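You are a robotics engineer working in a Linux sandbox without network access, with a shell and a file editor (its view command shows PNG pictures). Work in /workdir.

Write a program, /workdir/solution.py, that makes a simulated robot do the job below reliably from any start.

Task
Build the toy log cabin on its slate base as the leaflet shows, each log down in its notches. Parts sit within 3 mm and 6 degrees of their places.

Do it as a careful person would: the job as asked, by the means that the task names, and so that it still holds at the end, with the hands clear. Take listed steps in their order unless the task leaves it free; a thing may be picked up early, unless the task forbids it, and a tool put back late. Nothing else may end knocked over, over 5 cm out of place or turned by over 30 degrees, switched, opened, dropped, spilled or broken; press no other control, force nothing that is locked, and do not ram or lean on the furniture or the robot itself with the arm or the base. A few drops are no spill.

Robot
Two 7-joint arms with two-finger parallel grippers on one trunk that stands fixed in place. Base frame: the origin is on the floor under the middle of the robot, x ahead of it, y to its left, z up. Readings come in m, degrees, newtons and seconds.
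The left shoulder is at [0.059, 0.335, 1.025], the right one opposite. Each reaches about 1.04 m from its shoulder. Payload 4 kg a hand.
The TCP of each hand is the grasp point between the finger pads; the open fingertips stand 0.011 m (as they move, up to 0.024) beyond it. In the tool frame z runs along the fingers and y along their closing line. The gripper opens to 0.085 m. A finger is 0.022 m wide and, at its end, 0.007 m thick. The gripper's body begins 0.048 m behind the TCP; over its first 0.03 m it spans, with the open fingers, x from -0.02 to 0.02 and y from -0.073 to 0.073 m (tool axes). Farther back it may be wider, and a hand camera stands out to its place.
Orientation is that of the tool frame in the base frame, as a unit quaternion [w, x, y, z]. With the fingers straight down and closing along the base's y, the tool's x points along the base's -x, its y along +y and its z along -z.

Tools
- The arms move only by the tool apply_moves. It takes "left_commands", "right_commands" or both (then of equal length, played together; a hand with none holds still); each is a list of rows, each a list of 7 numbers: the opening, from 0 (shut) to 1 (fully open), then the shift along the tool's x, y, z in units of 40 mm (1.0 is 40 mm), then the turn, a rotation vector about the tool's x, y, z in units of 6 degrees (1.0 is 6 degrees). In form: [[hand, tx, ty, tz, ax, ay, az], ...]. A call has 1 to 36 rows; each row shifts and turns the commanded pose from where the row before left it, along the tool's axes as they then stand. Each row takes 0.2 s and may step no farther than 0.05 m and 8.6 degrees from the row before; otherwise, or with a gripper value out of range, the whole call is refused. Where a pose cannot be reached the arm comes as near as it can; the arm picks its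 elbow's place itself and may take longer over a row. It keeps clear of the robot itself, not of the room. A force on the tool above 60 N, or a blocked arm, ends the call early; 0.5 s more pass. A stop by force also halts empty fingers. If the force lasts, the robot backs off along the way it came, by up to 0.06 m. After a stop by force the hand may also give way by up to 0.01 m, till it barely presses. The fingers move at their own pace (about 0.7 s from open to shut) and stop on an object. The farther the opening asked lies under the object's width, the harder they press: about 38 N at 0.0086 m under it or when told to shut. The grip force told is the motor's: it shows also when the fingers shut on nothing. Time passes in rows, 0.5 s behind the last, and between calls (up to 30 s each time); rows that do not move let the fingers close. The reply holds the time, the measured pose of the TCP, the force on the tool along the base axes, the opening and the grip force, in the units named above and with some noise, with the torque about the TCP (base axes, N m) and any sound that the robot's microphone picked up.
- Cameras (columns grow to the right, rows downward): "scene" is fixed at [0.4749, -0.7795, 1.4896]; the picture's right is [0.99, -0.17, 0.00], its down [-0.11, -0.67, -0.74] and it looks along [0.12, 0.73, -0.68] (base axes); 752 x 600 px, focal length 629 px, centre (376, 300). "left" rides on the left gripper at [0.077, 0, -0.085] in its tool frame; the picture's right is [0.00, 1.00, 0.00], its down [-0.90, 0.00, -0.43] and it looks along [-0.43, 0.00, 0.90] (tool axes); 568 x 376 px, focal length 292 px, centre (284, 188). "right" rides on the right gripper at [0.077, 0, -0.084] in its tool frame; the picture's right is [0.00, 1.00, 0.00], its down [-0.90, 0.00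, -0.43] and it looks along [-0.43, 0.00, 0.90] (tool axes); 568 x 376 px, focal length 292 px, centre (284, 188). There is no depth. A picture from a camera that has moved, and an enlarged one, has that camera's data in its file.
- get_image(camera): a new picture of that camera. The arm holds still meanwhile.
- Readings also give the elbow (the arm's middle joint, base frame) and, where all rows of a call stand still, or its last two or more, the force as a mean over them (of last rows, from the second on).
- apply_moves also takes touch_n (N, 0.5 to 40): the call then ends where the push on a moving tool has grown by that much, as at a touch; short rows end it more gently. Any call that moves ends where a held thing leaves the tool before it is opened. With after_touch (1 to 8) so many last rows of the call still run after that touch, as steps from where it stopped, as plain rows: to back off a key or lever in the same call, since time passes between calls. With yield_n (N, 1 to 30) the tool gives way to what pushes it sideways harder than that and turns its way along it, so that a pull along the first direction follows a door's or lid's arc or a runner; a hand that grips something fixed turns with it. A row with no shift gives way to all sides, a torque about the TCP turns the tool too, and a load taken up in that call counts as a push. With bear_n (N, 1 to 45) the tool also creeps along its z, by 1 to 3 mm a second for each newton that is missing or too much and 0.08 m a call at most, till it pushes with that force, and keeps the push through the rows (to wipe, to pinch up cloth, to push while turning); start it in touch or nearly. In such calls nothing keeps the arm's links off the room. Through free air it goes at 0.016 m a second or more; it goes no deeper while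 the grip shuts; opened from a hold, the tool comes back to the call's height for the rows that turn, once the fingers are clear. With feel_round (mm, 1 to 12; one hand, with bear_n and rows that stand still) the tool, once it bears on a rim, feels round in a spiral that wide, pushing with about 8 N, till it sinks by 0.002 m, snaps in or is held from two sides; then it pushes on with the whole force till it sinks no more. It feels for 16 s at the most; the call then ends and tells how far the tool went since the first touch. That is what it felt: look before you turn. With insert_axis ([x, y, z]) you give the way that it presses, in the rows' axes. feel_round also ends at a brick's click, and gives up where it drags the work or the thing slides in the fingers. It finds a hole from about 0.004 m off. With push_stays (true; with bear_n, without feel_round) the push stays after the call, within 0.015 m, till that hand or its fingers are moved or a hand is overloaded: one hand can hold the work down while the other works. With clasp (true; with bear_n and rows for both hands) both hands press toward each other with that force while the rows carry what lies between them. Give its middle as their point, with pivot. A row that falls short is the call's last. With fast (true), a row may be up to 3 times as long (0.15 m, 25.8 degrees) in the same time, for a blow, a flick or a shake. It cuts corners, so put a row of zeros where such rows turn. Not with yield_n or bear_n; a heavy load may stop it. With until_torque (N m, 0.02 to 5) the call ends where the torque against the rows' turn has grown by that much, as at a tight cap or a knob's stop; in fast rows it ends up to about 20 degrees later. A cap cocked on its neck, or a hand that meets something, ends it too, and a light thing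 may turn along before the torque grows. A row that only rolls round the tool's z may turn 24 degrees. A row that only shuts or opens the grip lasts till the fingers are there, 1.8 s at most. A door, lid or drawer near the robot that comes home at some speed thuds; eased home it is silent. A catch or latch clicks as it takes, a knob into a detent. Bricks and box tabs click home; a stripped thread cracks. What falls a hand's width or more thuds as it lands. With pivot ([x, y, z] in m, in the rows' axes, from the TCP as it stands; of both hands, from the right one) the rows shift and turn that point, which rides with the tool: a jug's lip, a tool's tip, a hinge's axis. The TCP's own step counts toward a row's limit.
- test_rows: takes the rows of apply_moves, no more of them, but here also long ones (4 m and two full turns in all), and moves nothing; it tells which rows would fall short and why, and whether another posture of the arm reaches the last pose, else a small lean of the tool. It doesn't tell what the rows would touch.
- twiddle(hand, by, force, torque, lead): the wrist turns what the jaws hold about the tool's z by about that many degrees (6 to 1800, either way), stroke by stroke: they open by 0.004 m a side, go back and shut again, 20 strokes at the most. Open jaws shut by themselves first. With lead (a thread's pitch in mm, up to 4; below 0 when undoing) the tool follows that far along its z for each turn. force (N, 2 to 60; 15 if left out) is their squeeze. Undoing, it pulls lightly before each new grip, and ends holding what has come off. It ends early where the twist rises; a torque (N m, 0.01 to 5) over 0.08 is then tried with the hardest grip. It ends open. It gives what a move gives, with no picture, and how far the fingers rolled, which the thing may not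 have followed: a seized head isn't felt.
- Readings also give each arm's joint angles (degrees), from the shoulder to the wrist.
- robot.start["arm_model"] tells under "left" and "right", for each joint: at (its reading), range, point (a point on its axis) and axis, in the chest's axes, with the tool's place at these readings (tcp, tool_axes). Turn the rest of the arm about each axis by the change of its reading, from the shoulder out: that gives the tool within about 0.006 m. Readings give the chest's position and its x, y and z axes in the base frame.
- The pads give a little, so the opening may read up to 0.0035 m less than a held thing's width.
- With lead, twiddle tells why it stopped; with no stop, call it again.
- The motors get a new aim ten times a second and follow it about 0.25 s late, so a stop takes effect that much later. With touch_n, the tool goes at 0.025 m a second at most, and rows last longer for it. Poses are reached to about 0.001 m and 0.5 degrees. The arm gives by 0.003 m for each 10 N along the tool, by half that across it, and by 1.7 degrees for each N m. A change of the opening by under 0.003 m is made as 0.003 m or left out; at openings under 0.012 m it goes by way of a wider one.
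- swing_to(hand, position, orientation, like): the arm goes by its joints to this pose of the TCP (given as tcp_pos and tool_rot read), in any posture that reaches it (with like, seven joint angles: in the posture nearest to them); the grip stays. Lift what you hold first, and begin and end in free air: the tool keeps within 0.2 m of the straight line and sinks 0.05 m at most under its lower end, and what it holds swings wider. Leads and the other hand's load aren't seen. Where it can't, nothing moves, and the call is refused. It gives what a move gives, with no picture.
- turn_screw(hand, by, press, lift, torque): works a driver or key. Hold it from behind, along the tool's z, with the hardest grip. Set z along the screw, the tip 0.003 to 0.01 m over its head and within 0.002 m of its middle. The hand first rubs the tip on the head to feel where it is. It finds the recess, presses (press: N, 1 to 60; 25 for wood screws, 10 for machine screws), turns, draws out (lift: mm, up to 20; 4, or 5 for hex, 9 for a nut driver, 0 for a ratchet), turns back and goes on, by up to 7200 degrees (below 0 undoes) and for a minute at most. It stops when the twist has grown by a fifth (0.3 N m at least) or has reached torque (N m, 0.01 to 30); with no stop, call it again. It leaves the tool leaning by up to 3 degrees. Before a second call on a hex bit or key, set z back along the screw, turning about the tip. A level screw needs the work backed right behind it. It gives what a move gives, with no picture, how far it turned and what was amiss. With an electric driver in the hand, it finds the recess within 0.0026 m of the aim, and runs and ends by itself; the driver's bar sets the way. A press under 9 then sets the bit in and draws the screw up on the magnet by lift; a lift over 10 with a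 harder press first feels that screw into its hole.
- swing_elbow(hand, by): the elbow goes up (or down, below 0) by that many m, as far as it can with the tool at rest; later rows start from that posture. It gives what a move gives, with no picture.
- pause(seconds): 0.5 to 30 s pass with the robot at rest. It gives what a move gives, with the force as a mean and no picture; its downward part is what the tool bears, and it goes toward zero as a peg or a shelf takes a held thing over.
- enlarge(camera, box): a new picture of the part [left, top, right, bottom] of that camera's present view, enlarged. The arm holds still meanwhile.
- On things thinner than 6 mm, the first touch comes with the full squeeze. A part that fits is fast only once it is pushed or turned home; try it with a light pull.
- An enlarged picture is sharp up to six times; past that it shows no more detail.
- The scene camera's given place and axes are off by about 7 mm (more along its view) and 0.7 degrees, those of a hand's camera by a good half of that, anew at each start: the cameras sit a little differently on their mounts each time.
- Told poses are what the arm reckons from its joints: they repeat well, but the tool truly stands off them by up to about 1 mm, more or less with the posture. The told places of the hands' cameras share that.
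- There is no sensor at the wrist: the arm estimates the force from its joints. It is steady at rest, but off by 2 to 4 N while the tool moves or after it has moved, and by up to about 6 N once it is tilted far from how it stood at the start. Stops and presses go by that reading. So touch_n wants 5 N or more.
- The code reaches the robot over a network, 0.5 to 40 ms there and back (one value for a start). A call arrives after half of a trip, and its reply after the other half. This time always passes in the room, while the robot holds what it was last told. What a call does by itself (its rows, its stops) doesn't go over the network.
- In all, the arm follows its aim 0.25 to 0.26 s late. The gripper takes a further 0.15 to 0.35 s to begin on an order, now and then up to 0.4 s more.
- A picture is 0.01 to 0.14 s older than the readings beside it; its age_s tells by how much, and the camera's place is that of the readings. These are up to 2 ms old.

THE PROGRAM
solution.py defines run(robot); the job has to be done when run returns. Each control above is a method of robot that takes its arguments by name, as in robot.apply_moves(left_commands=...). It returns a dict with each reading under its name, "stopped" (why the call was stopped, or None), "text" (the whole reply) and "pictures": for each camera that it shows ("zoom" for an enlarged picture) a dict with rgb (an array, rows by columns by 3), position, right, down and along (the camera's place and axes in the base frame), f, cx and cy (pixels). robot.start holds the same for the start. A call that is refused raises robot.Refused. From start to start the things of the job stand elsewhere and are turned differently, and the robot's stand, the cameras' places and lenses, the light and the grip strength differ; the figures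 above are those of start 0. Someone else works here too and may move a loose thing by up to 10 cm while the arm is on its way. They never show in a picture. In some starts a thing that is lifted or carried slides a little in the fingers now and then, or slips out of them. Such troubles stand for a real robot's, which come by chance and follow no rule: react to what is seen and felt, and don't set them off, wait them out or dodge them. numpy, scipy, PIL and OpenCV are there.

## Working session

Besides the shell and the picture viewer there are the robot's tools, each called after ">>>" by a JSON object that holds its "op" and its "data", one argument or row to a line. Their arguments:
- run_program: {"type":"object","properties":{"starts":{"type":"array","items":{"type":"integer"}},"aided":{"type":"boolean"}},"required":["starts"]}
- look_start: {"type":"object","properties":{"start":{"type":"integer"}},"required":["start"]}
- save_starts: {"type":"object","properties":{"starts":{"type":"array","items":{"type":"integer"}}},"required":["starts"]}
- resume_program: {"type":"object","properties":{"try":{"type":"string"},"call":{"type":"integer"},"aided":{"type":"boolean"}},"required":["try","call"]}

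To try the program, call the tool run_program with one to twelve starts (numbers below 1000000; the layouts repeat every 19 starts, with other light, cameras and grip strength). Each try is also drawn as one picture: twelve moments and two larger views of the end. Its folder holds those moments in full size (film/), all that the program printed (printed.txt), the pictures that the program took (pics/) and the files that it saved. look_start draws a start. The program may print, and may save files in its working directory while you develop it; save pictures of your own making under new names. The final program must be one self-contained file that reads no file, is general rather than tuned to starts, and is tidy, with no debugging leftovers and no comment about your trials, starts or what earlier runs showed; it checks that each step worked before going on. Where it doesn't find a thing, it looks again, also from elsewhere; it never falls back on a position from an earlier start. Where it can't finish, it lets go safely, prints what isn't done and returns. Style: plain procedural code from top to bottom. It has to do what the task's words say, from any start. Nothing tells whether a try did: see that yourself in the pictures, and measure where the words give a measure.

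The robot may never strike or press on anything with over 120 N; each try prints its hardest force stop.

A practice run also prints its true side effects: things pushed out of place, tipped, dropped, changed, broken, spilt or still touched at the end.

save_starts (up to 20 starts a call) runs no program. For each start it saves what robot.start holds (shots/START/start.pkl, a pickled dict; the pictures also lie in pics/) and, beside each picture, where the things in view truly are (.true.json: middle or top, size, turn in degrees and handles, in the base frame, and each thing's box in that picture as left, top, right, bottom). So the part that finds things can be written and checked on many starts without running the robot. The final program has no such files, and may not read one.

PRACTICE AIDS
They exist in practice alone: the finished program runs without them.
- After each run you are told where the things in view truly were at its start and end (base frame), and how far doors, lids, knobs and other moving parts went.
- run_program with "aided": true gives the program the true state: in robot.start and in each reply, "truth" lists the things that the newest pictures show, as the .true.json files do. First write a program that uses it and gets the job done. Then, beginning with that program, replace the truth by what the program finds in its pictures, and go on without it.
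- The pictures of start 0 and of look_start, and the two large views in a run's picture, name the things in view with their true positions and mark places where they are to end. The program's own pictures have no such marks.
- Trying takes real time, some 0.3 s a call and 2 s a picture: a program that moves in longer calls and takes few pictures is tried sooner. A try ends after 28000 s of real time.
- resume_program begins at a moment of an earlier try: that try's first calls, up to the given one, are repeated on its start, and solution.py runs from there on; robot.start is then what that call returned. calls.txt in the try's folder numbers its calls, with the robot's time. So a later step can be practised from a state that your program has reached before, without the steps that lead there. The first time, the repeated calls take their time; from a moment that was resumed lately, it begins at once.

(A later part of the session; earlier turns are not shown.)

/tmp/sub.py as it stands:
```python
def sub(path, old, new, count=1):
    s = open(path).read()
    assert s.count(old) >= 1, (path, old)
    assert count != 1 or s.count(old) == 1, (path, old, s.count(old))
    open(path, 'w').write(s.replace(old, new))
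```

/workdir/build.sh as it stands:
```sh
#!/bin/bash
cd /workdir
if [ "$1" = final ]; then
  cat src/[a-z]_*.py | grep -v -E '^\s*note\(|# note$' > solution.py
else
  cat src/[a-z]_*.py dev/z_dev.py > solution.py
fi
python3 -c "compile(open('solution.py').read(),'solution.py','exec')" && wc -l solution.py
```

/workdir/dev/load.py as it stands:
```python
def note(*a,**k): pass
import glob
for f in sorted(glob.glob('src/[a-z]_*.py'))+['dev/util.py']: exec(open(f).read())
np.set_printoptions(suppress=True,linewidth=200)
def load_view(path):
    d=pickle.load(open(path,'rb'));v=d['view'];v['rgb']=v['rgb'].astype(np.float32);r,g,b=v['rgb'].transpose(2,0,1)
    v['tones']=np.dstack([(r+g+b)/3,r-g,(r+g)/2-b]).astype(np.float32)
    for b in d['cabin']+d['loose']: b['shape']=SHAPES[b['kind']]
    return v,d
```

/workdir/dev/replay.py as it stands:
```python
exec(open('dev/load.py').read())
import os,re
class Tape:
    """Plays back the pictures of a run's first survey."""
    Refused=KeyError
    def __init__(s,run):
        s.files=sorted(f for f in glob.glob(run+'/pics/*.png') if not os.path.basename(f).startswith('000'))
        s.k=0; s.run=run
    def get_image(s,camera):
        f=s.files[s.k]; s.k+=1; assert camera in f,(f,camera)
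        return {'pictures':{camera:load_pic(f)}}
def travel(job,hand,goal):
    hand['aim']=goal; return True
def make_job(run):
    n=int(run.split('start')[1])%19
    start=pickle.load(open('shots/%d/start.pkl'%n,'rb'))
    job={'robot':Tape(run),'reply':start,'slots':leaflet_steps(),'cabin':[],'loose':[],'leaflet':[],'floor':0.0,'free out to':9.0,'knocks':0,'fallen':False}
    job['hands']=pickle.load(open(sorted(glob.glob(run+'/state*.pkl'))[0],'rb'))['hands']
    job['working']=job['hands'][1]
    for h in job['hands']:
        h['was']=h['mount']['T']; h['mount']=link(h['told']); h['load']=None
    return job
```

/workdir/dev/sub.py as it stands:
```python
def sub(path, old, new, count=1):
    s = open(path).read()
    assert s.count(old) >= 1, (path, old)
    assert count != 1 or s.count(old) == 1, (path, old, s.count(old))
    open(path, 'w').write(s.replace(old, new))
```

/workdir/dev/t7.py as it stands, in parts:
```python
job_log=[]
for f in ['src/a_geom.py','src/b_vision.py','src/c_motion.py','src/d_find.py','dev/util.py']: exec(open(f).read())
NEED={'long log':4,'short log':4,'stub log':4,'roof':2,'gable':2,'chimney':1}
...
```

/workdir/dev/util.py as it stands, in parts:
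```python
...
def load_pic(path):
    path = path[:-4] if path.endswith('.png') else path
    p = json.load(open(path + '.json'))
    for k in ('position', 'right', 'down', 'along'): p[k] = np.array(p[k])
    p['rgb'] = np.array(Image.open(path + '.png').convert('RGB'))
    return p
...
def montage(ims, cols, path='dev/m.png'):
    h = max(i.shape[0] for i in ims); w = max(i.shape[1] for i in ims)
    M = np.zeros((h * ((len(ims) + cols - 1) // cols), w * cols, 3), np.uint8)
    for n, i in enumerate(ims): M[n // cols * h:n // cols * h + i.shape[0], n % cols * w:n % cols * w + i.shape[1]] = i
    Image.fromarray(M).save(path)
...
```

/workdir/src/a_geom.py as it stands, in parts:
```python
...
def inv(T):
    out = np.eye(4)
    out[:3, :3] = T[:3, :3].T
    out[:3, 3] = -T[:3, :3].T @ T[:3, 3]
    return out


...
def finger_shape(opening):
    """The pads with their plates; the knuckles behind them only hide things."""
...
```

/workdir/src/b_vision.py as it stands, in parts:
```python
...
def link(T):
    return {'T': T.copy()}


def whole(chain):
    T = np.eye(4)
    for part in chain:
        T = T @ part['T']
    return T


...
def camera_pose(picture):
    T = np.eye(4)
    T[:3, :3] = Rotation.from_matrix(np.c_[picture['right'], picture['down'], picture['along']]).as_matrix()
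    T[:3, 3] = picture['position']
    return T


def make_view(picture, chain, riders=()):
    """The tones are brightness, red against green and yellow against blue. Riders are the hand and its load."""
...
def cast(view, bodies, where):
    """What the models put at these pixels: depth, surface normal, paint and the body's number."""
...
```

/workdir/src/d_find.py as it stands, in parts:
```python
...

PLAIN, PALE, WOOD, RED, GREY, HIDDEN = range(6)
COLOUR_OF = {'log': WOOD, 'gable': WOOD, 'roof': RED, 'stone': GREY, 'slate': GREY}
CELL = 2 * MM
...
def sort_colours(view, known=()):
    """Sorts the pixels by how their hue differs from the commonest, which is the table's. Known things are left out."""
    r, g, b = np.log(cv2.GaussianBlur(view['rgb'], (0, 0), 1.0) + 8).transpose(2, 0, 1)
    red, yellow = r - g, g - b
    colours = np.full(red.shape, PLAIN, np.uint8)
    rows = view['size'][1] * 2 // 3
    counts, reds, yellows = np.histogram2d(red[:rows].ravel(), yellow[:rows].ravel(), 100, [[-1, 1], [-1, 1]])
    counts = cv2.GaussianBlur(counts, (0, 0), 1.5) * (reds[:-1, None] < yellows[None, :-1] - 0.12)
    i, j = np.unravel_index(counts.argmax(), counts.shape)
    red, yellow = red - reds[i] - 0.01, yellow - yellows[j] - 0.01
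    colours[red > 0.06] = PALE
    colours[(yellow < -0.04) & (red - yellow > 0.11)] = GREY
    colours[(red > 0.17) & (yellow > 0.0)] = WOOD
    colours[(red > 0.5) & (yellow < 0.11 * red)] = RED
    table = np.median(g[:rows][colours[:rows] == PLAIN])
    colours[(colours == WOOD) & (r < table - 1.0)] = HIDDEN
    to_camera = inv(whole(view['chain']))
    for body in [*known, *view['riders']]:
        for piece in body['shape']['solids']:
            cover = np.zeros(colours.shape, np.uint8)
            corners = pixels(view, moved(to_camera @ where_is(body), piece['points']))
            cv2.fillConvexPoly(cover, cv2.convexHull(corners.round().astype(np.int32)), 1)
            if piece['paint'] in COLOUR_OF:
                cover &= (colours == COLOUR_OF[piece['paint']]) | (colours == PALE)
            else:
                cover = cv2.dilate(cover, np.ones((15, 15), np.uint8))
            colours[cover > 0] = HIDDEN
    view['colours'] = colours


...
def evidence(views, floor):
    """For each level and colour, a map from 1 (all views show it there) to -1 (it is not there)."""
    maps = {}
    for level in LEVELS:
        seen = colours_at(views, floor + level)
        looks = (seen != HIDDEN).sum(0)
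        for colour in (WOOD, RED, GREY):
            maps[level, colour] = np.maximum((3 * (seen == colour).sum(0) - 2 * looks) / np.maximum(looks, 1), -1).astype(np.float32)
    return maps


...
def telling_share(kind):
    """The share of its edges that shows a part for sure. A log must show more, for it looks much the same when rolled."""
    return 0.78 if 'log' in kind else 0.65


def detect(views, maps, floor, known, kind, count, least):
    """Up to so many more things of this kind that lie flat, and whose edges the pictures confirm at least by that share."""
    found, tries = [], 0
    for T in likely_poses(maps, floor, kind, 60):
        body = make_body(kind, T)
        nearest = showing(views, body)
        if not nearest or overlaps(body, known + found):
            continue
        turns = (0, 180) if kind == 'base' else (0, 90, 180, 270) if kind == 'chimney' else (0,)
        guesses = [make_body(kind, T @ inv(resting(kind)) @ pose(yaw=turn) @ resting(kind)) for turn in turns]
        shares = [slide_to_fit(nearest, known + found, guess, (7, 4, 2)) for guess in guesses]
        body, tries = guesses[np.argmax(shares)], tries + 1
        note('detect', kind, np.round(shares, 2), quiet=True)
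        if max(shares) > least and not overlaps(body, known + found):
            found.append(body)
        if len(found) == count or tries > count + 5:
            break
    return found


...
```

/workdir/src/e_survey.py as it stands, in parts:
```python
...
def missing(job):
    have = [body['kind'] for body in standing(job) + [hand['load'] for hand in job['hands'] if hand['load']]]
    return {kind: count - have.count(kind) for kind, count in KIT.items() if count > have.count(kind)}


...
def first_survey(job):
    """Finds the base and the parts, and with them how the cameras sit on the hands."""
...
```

```bash
cd /workdir && cat > dev/t36.py <<'E'
exec(open('dev/load.py').read())
data=pickle.load(open('dev/hues.pkl','rb'))
print(set(sum([d['names'] for d in data],[])))
def rel(rgb):
    rgb=cv2.GaussianBlur(np.asarray(rgb,np.float32),(0,0),0.6)
    r, g, b = np.log(cv2.GaussianBlur(rgb, (0, 0), 1.0) + 8).transpose(2, 0, 1)
    red, yellow = r - g, g - b
    rows = 376 * 2 // 3
    counts, reds, yellows = np.histogram2d(red[:rows].ravel(), yellow[:rows].ravel(), 100, [[-1, 1], [-1, 1]])
    counts = cv2.GaussianBlur(counts, (0, 0), 1.5) * (reds[:-1, None] < yellows[None, :-1] - 0.12)
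    i, j = np.unravel_index(counts.argmax(), counts.shape)
    return red - reds[i] - 0.01, yellow - yellows[j] - 0.01, g, (reds[i],yellows[j])
rows={}
tab=[]
for d in data:
    red,yel,g,t=rel(d['rgb']); tab.append((d['n'],d['name'],*t,np.exp(np.median(g))))
    for p in('stone','slate','log','gable','roof'):
        m=cv2.erode((d['paint']==p).astype(np.uint8),np.ones((5,5)))>0
        if m.sum()>400: rows.setdefault(p,[]).append((d['n'],np.median(red[m]),np.median(yel[m]),*np.percentile(np.degrees(np.arctan2(yel[m],red[m])),[15,50,85]),*np.percentile(np.hypot(yel[m],red[m]),[15,50]),np.exp(np.median(g[m]))))
for p,r in rows.items():
    r=np.array(r); print(p,len(r)); print(np.percentile(r[:,1:],[0,3,25,50,75,97,100],axis=0).round(2))
t=np.array([x[2:] for x in tab]); print(np.percentile(t,[0,3,25,50,75,97,100],axis=0).round(2))
print(np.array(rows['stone']).round(2))
E
python3 dev/t36.py
```

```text
{'gable', 'chimney', 'stub log', 'short log', 'slate base', 'long log'}
slate 158
[[  -0.2    -0.28 -133.71 -131.59 -129.02    0.14    0.16   58.77]
 [  -0.06   -0.25 -110.92 -107.2  -100.74    0.16    0.17   67.36]
 [   0.02   -0.23  -89.44  -83.47  -76.28    0.2     0.21   80.58]
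 [   0.05   -0.22  -81.77  -75.92  -68.83    0.21    0.23   93.77]
 [   0.11   -0.2   -68.73  -64.22  -57.81    0.25    0.26  110.13]
 [   0.16   -0.17  -61.82  -57.01  -51.08    0.29    0.31  134.49]
 [   0.19   -0.15  -59.4   -54.39  -48.95    0.33    0.34  158.61]]
log 158
[[  0.42   0.15  12.99  17.94  22.24   0.39   0.45  70.38]
 [  0.44   0.18  13.67  18.33  22.65   0.41   0.48  75.71]
 [  0.55   0.21  15.32  20.15  25.45   0.52   0.59  85.11]
 [  0.6    0.23  16.63  21.46  27.81   0.58   0.65  97.56]
 [  0.69   0.25  18.39  23.46  30.19   0.68   0.74 107.43]
 [  0.81   0.55  30.97  37.    47.04   0.85   0.99 130.84]
 [  0.9    0.64  47.    54.36  63.07   0.95   1.08 146.99]]
gable 150
[[  0.15   0.08  11.69  16.66  22.17   0.15   0.19  95.25]
 [  0.25   0.09  13.8   18.68  23.29   0.24   0.27 104.07]
 [  0.34   0.14  16.98  21.25  25.08   0.33   0.37 136.74]
 [  0.38   0.19  19.25  24.8   30.68   0.37   0.43 169.79]
 [  0.5    0.3   22.47  31.94  37.62   0.49   0.58 188.97]
 [  0.58   0.43  36.05  43.06  48.45   0.61   0.71 214.46]
 [  0.67   0.48  55.94  64.46  68.09   0.71   0.82 240.06]]
stone 79
[[  -0.03   -0.11 -136.82 -110.57 -102.99    0.06    0.1    68.63]
 [   0.1    -0.1   -44.31  -32.51  -26.76    0.1     0.11   70.38]
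 [   0.14   -0.08  -34.19  -27.47  -21.34    0.14    0.16   91.84]
 [   0.17   -0.08  -29.89  -23.95  -18.      0.18    0.19  106.81]
 [   0.19   -0.06  -25.49  -20.72  -16.17    0.19    0.2   127.91]
 [   0.25   -0.05  -21.41  -17.04   -9.64    0.25    0.27  151.25]
 [   0.31   -0.05  -20.17  -15.62   -4.51    0.32    0.33  155.82]]
[[ -0.46  -0.08  85.82]
 [ -0.41  -0.04  93.23]
 [ -0.34  -0.02 104.31]
 [ -0.27   0.   112.47]
 [ -0.22   0.04 124.63]
 [ -0.13   0.09 151.94]
 [  0.02   0.14 164.05]]
[[   0.      0.18   -0.07  -30.42  -23.66  -16.73    0.17    0.2    71.58]
 [   1.      0.19   -0.06  -21.6   -16.72   -4.85    0.18    0.2    72.25]
 [   2.      0.14   -0.06  -28.98  -21.95  -15.81    0.14    0.15  145.35]
 [   3.      0.16   -0.06  -23.1   -19.33  -16.92    0.16    0.17  106.81]
 [   4.     -0.03   -0.1  -136.82 -110.57 -102.99    0.06    0.1   129.58]
 [   5.      0.25   -0.09  -23.56  -20.47  -18.03    0.26    0.27  113.21]
 [   6.      0.18   -0.07  -29.06  -21.91  -16.59    0.18    0.2    98.81]
 [   7.      0.14   -0.06  -34.8   -25.31  -17.54    0.14    0.15  137.74]
 [   8.      0.15   -0.07  -30.74  -23.6   -17.48    0.15    0.17  150.63]
 [   9.      0.18   -0.08  -28.24  -24.09  -20.15    0.19    0.2   117.88]
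 [  10.      0.19   -0.09  -29.74  -24.25  -18.79    0.2     0.21   97.38]
 [  11.      0.17   -0.08  -29.48  -25.38  -20.14    0.18    0.19  135.84]
 [  12.      0.15   -0.06  -29.01  -21.53   -4.51    0.14    0.16   97.14]
 [  13.      0.17   -0.08  -29.    -24.91  -21.39    0.18    0.19   99.98]
 [  14.      0.19   -0.09  -30.08  -23.87  -18.46    0.2     0.21  139.32]
 [  15.      0.16   -0.1   -36.13  -32.13  -27.33    0.18    0.19  104.36]
 [  16.      0.22   -0.08  -24.55  -19.57  -15.3     0.23    0.23   73.83]
 [  17.      0.14   -0.07  -35.64  -27.38  -21.3     0.15    0.16  112.01]
 [  18.      0.25   -0.09  -22.69  -18.36  -15.69    0.24    0.27   82.02]
 [1000.      0.12   -0.08  -41.96  -33.32  -23.02    0.13    0.15   90.12]
 [1001.      0.15   -0.08  -33.89  -26.99  -21.79    0.16    0.17   79.86]
 [1002.      0.24   -0.08  -20.87  -17.83  -14.45    0.25    0.25  102.71]
 [1003.      0.17   -0.08  -29.96  -26.31  -23.33    0.18    0.19  114.75]
 [1004.      0.09   -0.06  -45.3   -30.86  -21.6     0.1     0.11   99.94]
 [1005.      0.1    -0.05  -42.37  -24.83  -17.41    0.1     0.11  142.14]
 [1006.      0.13   -0.08  -36.23  -30.42  -25.64    0.14    0.15   93.91]
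 [1007.      0.17   -0.07  -29.89  -24.26  -17.71    0.17    0.19   98.39]
 [1008.      0.21   -0.06  -20.17  -15.94  -10.58    0.2     0.22   73.18]
 [1009.      0.23   -0.08  -23.83  -19.73  -16.04    0.23    0.25   83.46]
 [1010.      0.16   -0.09  -33.49  -29.45  -24.04    0.18    0.19  108.36]
 [1011.      0.19   -0.07  -25.58  -18.91  -15.49    0.18    0.2    95.46]
 [1012.      0.17   -0.08  -38.09  -26.4   -16.95    0.17    0.19  136.5 ]
 [1013.      0.18   -0.06  -23.95  -17.8   -11.93    0.18    0.19  116.31]
 [1014.      0.12   -0.06  -38.18  -25.99  -18.61    0.13    0.14  151.57]
 [1015.      0.21   -0.07  -22.33  -19.2   -16.1     0.22    0.23  128.06]
 [1016.      0.1    -0.06  -48.53  -28.15  -19.69    0.1     0.12  116.25]
 [1017.      0.2    -0.07  -21.31  -18.64  -15.28    0.2     0.21   98.19]
 [1018.      0.17   -0.09  -32.06  -28.4   -24.02    0.18    0.19   88.18]
 [1019.      0.22   -0.07  -21.68  -17.65  -13.79    0.21    0.23   72.6 ]
 [1020.      0.19   -0.07  -24.15  -19.21  -16.03    0.19    0.21  108.78]
 [1021.      0.18   -0.08  -26.4   -22.23  -17.81    0.19    0.2   118.  ]
 [1022.      0.16   -0.1   -37.    -32.7   -28.13    0.18    0.19   92.1 ]
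 [1023.      0.19   -0.08  -27.46  -21.96  -17.92    0.19    0.2    69.76]
 [1024.      0.11   -0.05  -32.5   -26.18  -20.93    0.11    0.12  132.23]
 [1025.      0.27   -0.07  -23.18  -15.62  -11.79    0.23    0.28   69.45]
 [1026.      0.16   -0.08  -31.76  -26.68  -23.01    0.17    0.19   75.02]
 [1027.      0.21   -0.09  -28.36  -22.44  -18.      0.21    0.22   68.63]
 [1028.      0.23   -0.08  -25.03  -19.81  -14.68    0.23    0.24  147.16]
 [1029.      0.15   -0.08  -34.49  -28.76  -21.13    0.16    0.17  115.98]
 [1030.      0.14   -0.05  -31.13  -20.85  -15.8     0.13    0.15  153.39]
 [1031.      0.16   -0.08  -37.68  -28.74  -17.94    0.17    0.18  116.42]
 [1032.      0.19   -0.06  -26.47  -18.62  -10.61    0.17    0.2    96.92]
 [1033.      0.18   -0.07  -25.39  -21.04  -17.05    0.18    0.19  115.88]
 [1034.      0.12   -0.07  -42.03  -29.56  -21.03    0.13    0.14  132.12]
 [1035.      0.13   -0.05  -28.79  -21.83  -17.23    0.13    0.14  155.82]
 [1036.      0.13   -0.08  -39.94  -30.39  -21.79    0.14    0.15  127.76]
 [1037.      0.2    -0.08  -25.78  -21.92  -18.37    0.2     0.22   86.65]
 [1038.      0.17   -0.09  -32.52  -27.65  -20.02    0.18    0.2    93.65]
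 [1039.      0.12   -0.07  -38.23  -30.62  -22.18    0.12    0.14  106.68]
 [1040.      0.18   -0.08  -29.83  -22.83  -17.24    0.18    0.19  116.07]
 [1041.      0.14   -0.08  -31.66  -28.54  -24.84    0.15    0.16  105.96]
 [1042.      0.12   -0.06  -41.76  -25.25  -17.7     0.12    0.14  134.01]
 [1043.      0.16   -0.07  -30.82  -23.45  -16.66    0.17    0.18  112.64]
 [1044.      0.17   -0.08  -29.41  -26.2   -21.08    0.18    0.19  102.97]
 [1045.      0.23   -0.09  -24.15  -20.59  -17.52    0.23    0.24   71.91]
 [1046.      0.18   -0.08  -30.4   -24.94  -21.39    0.19    0.2    71.89]
 [1047.      0.15   -0.06  -27.22  -22.42  -15.67    0.16    0.16  111.94]
 [1048.      0.16   -0.08  -32.75  -27.56  -21.94    0.17    0.18  111.97]
 [1049.      0.19   -0.08  -29.1   -23.95  -19.35    0.2     0.21   83.26]
 [1050.      0.31   -0.11  -22.35  -19.4   -17.59    0.32    0.33   99.49]
 [1051.      0.18   -0.06  -24.42  -19.84   -9.16    0.17    0.19  107.17]
 [1052.      0.14   -0.05  -25.69  -21.23  -16.25    0.14    0.15  131.72]
 [1053.      0.13   -0.07  -36.68  -27.89  -22.44    0.14    0.15  139.73]
 [1054.      0.24   -0.1   -24.3   -21.51  -19.04    0.25    0.26  123.91]
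 [1055.      0.17   -0.08  -32.19  -26.36  -20.52    0.17    0.19   91.57]
 [1056.      0.17   -0.09  -32.33  -27.56  -22.14    0.18    0.19  137.19]
 [1057.      0.17   -0.08  -32.69  -26.5   -18.34    0.17    0.19   80.52]
 [1058.      0.14   -0.07  -34.8   -27.85  -22.6     0.14    0.15   98.27]
 [1059.      0.13   -0.06  -30.48  -23.68  -18.29    0.13    0.14  132.56]]
```

```bash
cd /workdir && cat >> dev/t36.py <<'E'
print('----')
g=np.array(rows['gable']); print(g[np.argsort(g[:,1])[:5]].round(2))
l=np.array(rows['log']); print(l[np.argsort(-l[:,2])[:8]].round(2))
print(sorted(tab,key=lambda t:-t[2])[:6])
ims=[d['rgb'] for d in data if d['n'] in (4,int(l[np.argmax(l[:,2]),0]),1004)]
montage(ims,2)
E
python3 dev/t36.py | sed -n '/----/,$p'
```

```text
----
[[   4.      0.15    0.15   38.46   45.24   51.17    0.16    0.21  190.21]
 [1035.      0.17    0.09   24.88   27.57   30.03    0.15    0.19  240.06]
 [   4.      0.2     0.4    55.94   64.46   68.09    0.29    0.45  131.44]
 [1054.      0.22    0.43   54.47   61.15   67.71    0.3     0.49  136.54]
 [1059.      0.25    0.09   15.29   19.37   24.4     0.24    0.26  188.93]]
[[1025.      0.86    0.64   29.6    36.92   45.79    0.93    1.08   75.76]
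 [   4.      0.46    0.61   46.67   54.36   62.25    0.58    0.77   88.84]
 [1054.      0.46    0.61   47.     53.39   60.22    0.59    0.77   89.91]
 [1025.      0.8     0.59   29.94   37.19   47.19    0.84    1.     73.82]
 [   5.      0.85    0.56   27.69   33.75   40.76    0.91    1.03   76.74]
 [1050.      0.9     0.54   25.63   31.34   37.82    0.95    1.05   78.35]
 [1020.      0.64    0.53   33.82   40.1    47.98    0.68    0.83  105.92]
 [1028.      0.71    0.52   30.83   36.79   43.34    0.77    0.88   93.76]]
[(4, 'left', np.float64(0.020000000000000018), np.float64(0.14000000000000012), np.float32(112.639946)), (4, 'right', np.float64(-0.020000000000000018), np.float64(0.10000000000000009), np.float32(120.665955)), (1054, 'left', np.float64(-0.040000000000000036), np.float64(0.08000000000000007), np.float32(117.87758)), (1035, 'right', np.float64(-0.09999999999999998), np.float64(0.040000000000000036), np.float32(164.04669)), (1016, 'left', np.float64(-0.12), np.float64(0.020000000000000018), np.float32(111.99833)), (1004, 'left', np.float64(-0.14), np.float64(0.020000000000000018), np.float32(143.55656))]
```

View /workdir/dev/m.png

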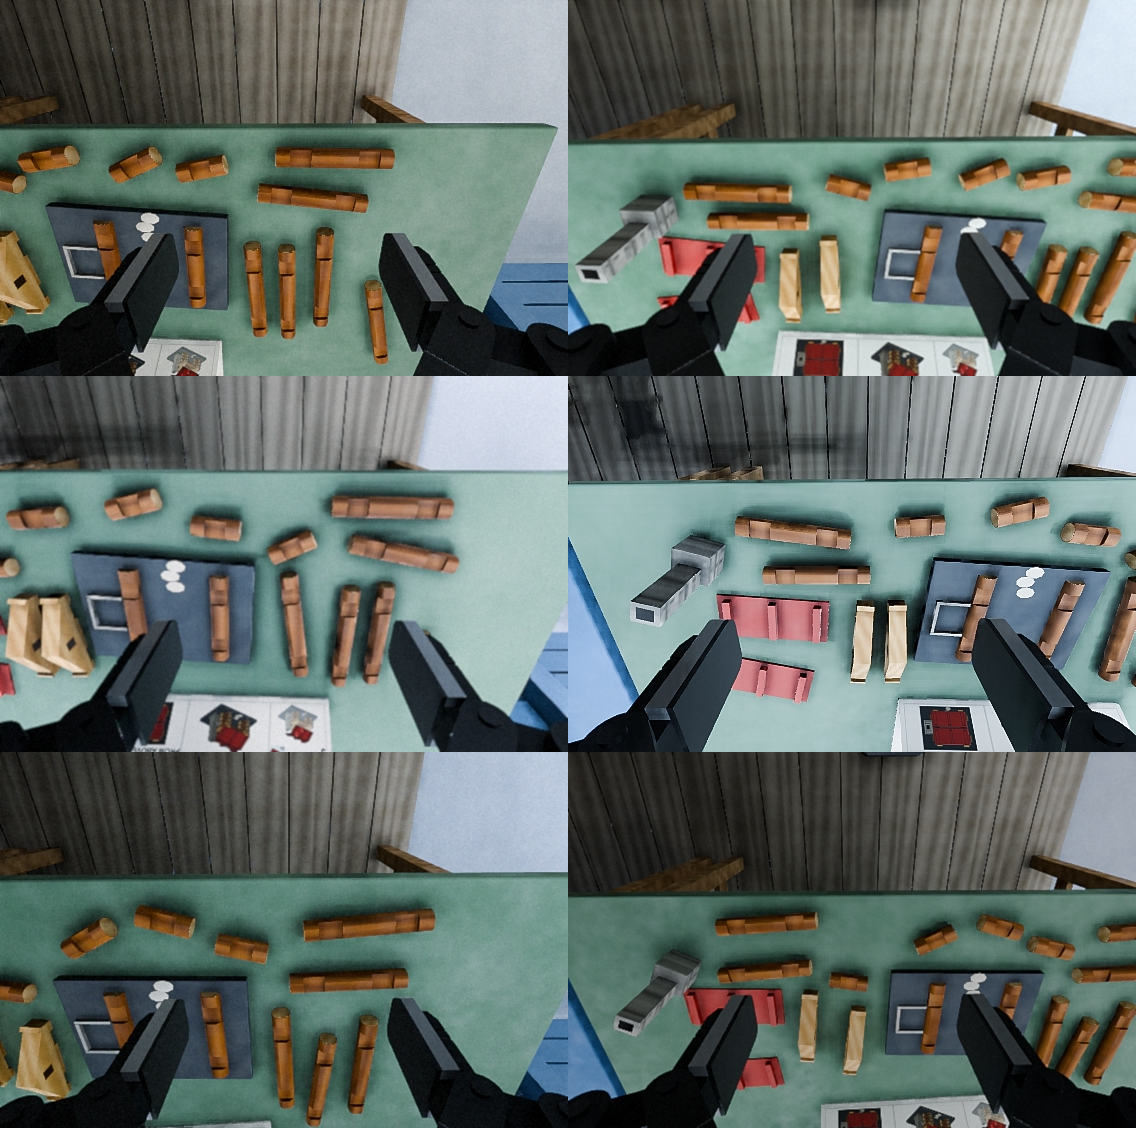

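```bash
cd /workdir && cat > dev/t37.py <<'E'
exec(open('dev/load.py').read())
data=pickle.load(open('dev/hues.pkl','rb'))
def rel(rgb):
    rgb=cv2.GaussianBlur(np.asarray(rgb,np.float32),(0,0),0.6)
    r, g, b = np.log(cv2.GaussianBlur(rgb, (0, 0), 1.0) + 8).transpose(2, 0, 1)
    red, yellow = r - g, g - b
    rows = slice(150,330)
    counts, reds, yellows = np.histogram2d(red[rows].ravel(), yellow[rows].ravel(), 100, [[-1, 1], [-1, 1]])
    counts = cv2.GaussianBlur(counts, (0, 0), 1.5) * (reds[:-1, None] < yellows[None, :-1] - 0.12)
    i, j = np.unravel_index(counts.argmax(), counts.shape)
    return red - reds[i] - 0.01, yellow - yellows[j] - 0.01, g, (reds[i],yellows[j])
for norm in (0,1):
  rows={}
  for d in data:
    red,yel,g,t=rel(d['rgb']); s=(t[1]-t[0])/0.28 if norm else 1
    red,yel=red/s,yel/s
    for p in('stone','slate','log','gable','roof','table'):
        m=cv2.erode((d['paint']==p).astype(np.uint8),np.ones((5,5) if p!='table' else (13,13)))>0
        if p=='table': m[:165]=0; m[300:]=0; m[:,:130]=0; m[:,440:]=0; m&=~(cv2.dilate((red>0.4).astype(np.uint8),np.ones((15,15)))>0)
        if m.sum()>400: rows.setdefault(p,[]).append((d['n'],np.median(red[m]),np.median(yel[m]),*np.percentile(np.degrees(np.arctan2(yel[m],red[m])),[15,50,85]),*np.percentile(np.hypot(yel[m],red[m]),[15,50,95])))
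  for p,r in rows.items():
    r=np.array(r); print(p,len(r)); print(np.percentile(r[:,1:],[0,50,100],axis=0).round(2))
E
python3 dev/t37.py
```

```text
slate 158
[[  -0.09   -0.28 -115.97 -112.26 -107.1     0.14    0.16    0.18]
 [   0.04   -0.22  -84.46  -78.86  -71.16    0.21    0.22    0.25]
 [   0.19   -0.15  -59.4   -54.39  -49.51    0.33    0.34    0.39]]
log 158
[[ 0.41  0.15 13.25 17.89 22.41  0.38  0.43  0.59]
 [ 0.59  0.23 16.97 21.79 28.27  0.57  0.63  0.8 ]
 [ 0.9   0.67 38.11 45.23 53.87  0.95  1.08  1.43]]
gable 150
[[ 0.17  0.08 11.69 16.66 22.17  0.15  0.19  0.33]
 [ 0.37  0.19 19.68 24.65 31.62  0.37  0.42  0.58]
 [ 0.67  0.48 40.71 48.07 54.99  0.71  0.82  1.04]]
table 158
[[  -0.15   -0.02 -179.09 -174.98  -95.7     0.01    0.01    0.05]
 [  -0.02    0.    -91.77    4.72  169.92    0.01    0.04    0.13]
 [   0.08    0.03  165.62  175.02  179.07    0.08    0.15    0.24]]
stone 79
[[  0.09  -0.11 -49.1  -33.32 -28.13   0.1    0.11   0.13]
 [  0.16  -0.08 -31.13 -25.12 -18.46   0.17   0.19   0.2 ]
 [  0.29  -0.04 -20.17 -15.59  -3.27   0.3    0.32   0.33]]
slate 158
[[  -0.15   -0.46 -115.97 -112.26 -107.1     0.17    0.18    0.2 ]
 [   0.05   -0.21  -84.46  -78.86  -71.16    0.21    0.23    0.25]
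 [   0.13   -0.15  -59.4   -54.39  -49.51    0.42    0.46    0.59]]
log 158
[[ 0.45  0.16 13.25 17.89 22.41  0.44  0.48  0.55]
 [ 0.61  0.24 16.97 21.79 28.27  0.59  0.65  0.83]
 [ 1.01  0.67 38.11 45.23 53.87  0.95  1.06  1.53]]
gable 150
[[ 0.31  0.09 11.69 16.66 22.17  0.29  0.33  0.4 ]
 [ 0.4   0.19 19.68 24.65 31.62  0.39  0.44  0.57]
 [ 0.63  0.61 40.71 48.07 54.99  0.66  0.84  1.2 ]]
table 158
[[  -0.26   -0.01 -179.11 -174.84  -97.48    0.      0.01    0.03]
 [  -0.02    0.   -101.28    4.91  169.9     0.01    0.03    0.12]
 [   0.05    0.04  167.75  174.96  179.07    0.13    0.26    0.42]]
stone 79
[[  0.13  -0.12 -49.1  -33.32 -28.13   0.13   0.16   0.18]
 [  0.18  -0.08 -31.13 -25.12 -18.46   0.18   0.2    0.22]
 [  0.25  -0.05 -20.17 -15.59  -3.27   0.26   0.27   0.31]]
```

```bash
cd /workdir && cp -r src src_v24 && python3 - <<'E'
exec(open('dev/sub.py').read())
p='src/d_find.py'
sub(p,"""PLAIN, PALE, WOOD, RED, GREY, HIDDEN = range(6)
COLOUR_OF = {'log': WOOD, 'gable': WOOD, 'roof': RED, 'stone': GREY, 'slate': GREY}""",
"""PLAIN, PALE, WOOD, RED, GREY, BLUE, HIDDEN = range(7)
COLOUR_OF = {'log': WOOD, 'gable': WOOD, 'roof': RED, 'stone': GREY, 'slate': BLUE}""")
sub(p,"""    red, yellow = red - reds[i] - 0.01, yellow - yellows[j] - 0.01
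    colours[red > 0.06] = PALE
    colours[(yellow < -0.04) & (red - yellow > 0.11)] = GREY
    colours[(red > 0.17) & (yellow > 0.0)] = WOOD
    colours[(red > 0.5) & (yellow < 0.11 * red)] = RED
""","""    vividness = np.clip((yellows[j] - reds[i]) / 0.28, 0.6, 1.2)
    red, yellow = (red - reds[i] - 0.01) / vividness, yellow - yellows[j] - 0.01
    colours[red > 0.06] = PALE
    colours[(red > 0.09) & (yellow < -0.12 * red)] = GREY
    colours[(yellow < -0.09) & (yellow < -1.1 * red) & (yellow < 0.8 * red)] = BLUE
    colours[(red > 0.17) & (yellow > 0.0)] = WOOD
    colours[(red > 0.5) & (yellow < 0.11 * red)] = RED
""")
sub(p,"for colour in (WOOD, RED, GREY):","for colour in (WOOD, RED, GREY, BLUE):")
sub(p,"tries > count + 5","tries > count + 8")
E
grep -n "GREY\|PALE" src/*.py | grep -v d_find
cat > dev/t38.py <<'E'
exec(open('dev/load.py').read())
# class shares per paint in the first-survey pictures of runs, by the fitted bodies
import os
names=['PLAIN','PALE','WOOD','RED','GREY','BLUE','HIDDEN']
for run in sys.argv[1:]:
    try: st=pickle.load(open(sorted(glob.glob(run+'/state*.pkl'))[0],'rb'))
    except IndexError: continue
    hands={h['name']:h for h in st['hands']}
    bodies=st['cabin']+st['loose']
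    files=sorted(f for f in glob.glob(run+'/pics/*.png') if not os.path.basename(f).startswith('000'))[:12]
    tot={}
    for f in files:
        pic=load_pic(f); hand=hands['left' if 'left' in f else 'right']
        tool=link(camera_pose(pic)@inv(hand['told']))
        view=make_view(pic,[tool,hand['mount']],[{'shape':finger_shape(0.085),'chain':[tool]}])
        sort_colours(view)
        u,v=np.meshgrid(np.arange(0,568,2),np.arange(0,376,2))
        d,nm,paint,own=cast(view,bodies+st['leaflet']+view['riders'],np.c_[u.ravel(),v.ravel()].astype(float)); paint=paint.reshape(u.shape)
        C=whole(view['chain']); rays=np.dstack([(u-view['centre'][0])/view['f'],(v-view['centre'][1])/view['f'],u*0+1])@C[:3,:3].T
        P=C[:3,3]+rays*((st['floor']-C[2,3])/rays[...,2])[...,None]
        for p in('stone','slate','log','gable','roof','table'):
            m=cv2.erode((paint==p).astype(np.uint8),np.ones((3,3) if p!='table' else (5,5)))>0
            if p=='table': m&=(P[...,0]>0.53)&(P[...,0]<0.85)&(abs(P[...,1])<0.45)
            m&=view['colours'][::2,::2]!=HIDDEN
            tot[p]=tot.get(p,0)+np.bincount(view['colours'][::2,::2][m],minlength=7)
    print(run[5:],' '.join('%s %.2f'%(p,t[COLOUR_OF.get(p,PLAIN)]/max(1,t.sum())) for p,t in tot.items()),(tot['table']/tot['table'].sum()).round(3)[1:6],flush=True)
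E
python3 dev/t38.py runs/024_* runs/020_*
```

```text
024_start38 stone 0.99 slate 0.95 log 1.00 gable 1.00 roof 1.00 table 0.91 [0.078 0.    0.    0.015 0.   ]
024_start39 stone 0.98 slate 0.96 log 0.99 gable 1.00 roof 1.00 table 0.97 [0.032 0.    0.    0.002 0.001]
024_start40 stone 1.00 slate 0.96 log 1.00 gable 1.00 roof 1.00 table 0.93 [0.059 0.    0.    0.007 0.   ]
024_start41 stone 0.98 slate 0.96 log 1.00 gable 1.00 roof 1.00 table 0.97 [0.033 0.    0.    0.001 0.   ]
024_start42 stone 1.00 slate 0.95 log 1.00 gable 1.00 roof 0.99 table 0.96 [0.022 0.    0.    0.014 0.   ]
024_start43 stone 1.00 slate 0.95 log 1.00 gable 1.00 roof 1.00 table 0.96 [0.034 0.    0.    0.009 0.001]
024_start44 stone 1.00 slate 0.95 log 1.00 gable 1.00 roof 1.00 table 0.95 [0.045 0.    0.    0.003 0.   ]
024_start45 stone 1.00 slate 0.95 log 1.00 gable 1.00 roof 1.00 table 0.93 [0.068 0.    0.    0.003 0.   ]
024_start46 stone 1.00 slate 0.95 log 1.00 gable 1.00 roof 1.00 table 0.88 [0.093 0.    0.    0.025 0.   ]
024_start47 stone 1.00 slate 0.96 log 1.00 gable 1.00 roof 1.00 table 0.97 [0.027 0.    0.    0.007 0.   ]
024_start48 stone 0.94 slate 0.94 log 0.99 gable 1.00 roof 1.00 table 0.87 [0.121 0.001 0.    0.009 0.   ]
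024_start49 stone 0.99 slate 0.95 log 1.00 gable 1.00 roof 1.00 table 0.91 [0.087 0.    0.    0.002 0.   ]Traceback (most recent call last):
  File "/workdir/dev/t38.py", line 26, in <module>
    print(run[5:],' '.join('%s %.2f'%(p,t[COLOUR_OF.get(p,PLAIN)]/max(1,t.sum())) for p,t in tot.items()),(tot['table']/tot['table'].sum()).round(3)[1:6],flush=True)
                                                                                                           ~~~^^^^^^^^^
KeyError: 'table'
```

```bash
cd /workdir && cat > dev/t39.py <<'E'
exec(open('dev/replay.py').read())
def note(tag,*a,**k):
    if tag=='detect': LOG.append((a[0],max(a[1])))
def find_strays(job,views): pass
def survey(job): pass
for run in sys.argv[1:]:
    LOG=[]; job=make_job(run); t=time.time()
    try: ok=first_survey(job)
    except AssertionError as e: print(run,'tape',e); continue
    print(run,ok,missing(job),'%.0fs'%(time.time()-t),'rejected',[(k,float(s)) for k,s in LOG if s<telling_share(k)],'least %.2f'%min(s for k,s in LOG if s>=telling_share(k)),flush=True)
E
(python3 dev/t39.py runs/024_start3* runs/024_start4[0-3] &  python3 dev/t39.py runs/024_start4[4-9]; wait)
```

```text
runs/024_start44 True {} 24s rejected [] least 0.81
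runs/024_start38 True {} 33s rejected [] least 0.82
runs/024_start45 True {} 27s rejected [] least 0.75
runs/024_start39 True {} 20s rejected [] least 0.84
runs/024_start40 True {} 18s rejected [] least 0.90
runs/024_start46 True {} 20s rejected [] least 0.83
runs/024_start41 True {} 19s rejected [] least 0.88
runs/024_start47 True {} 19s rejected [] least 0.84
runs/024_start42 True {} 22s rejected [] least 0.83
runs/024_start48 True {} 26s rejected [] least 0.81
runs/024_start49 True {} 26s rejected [] least 0.85
runs/024_start43 True {} 32s rejected [] least 0.82
```

```bash
cd /workdir && ./build.sh
```

```text
1660 solution.py
```

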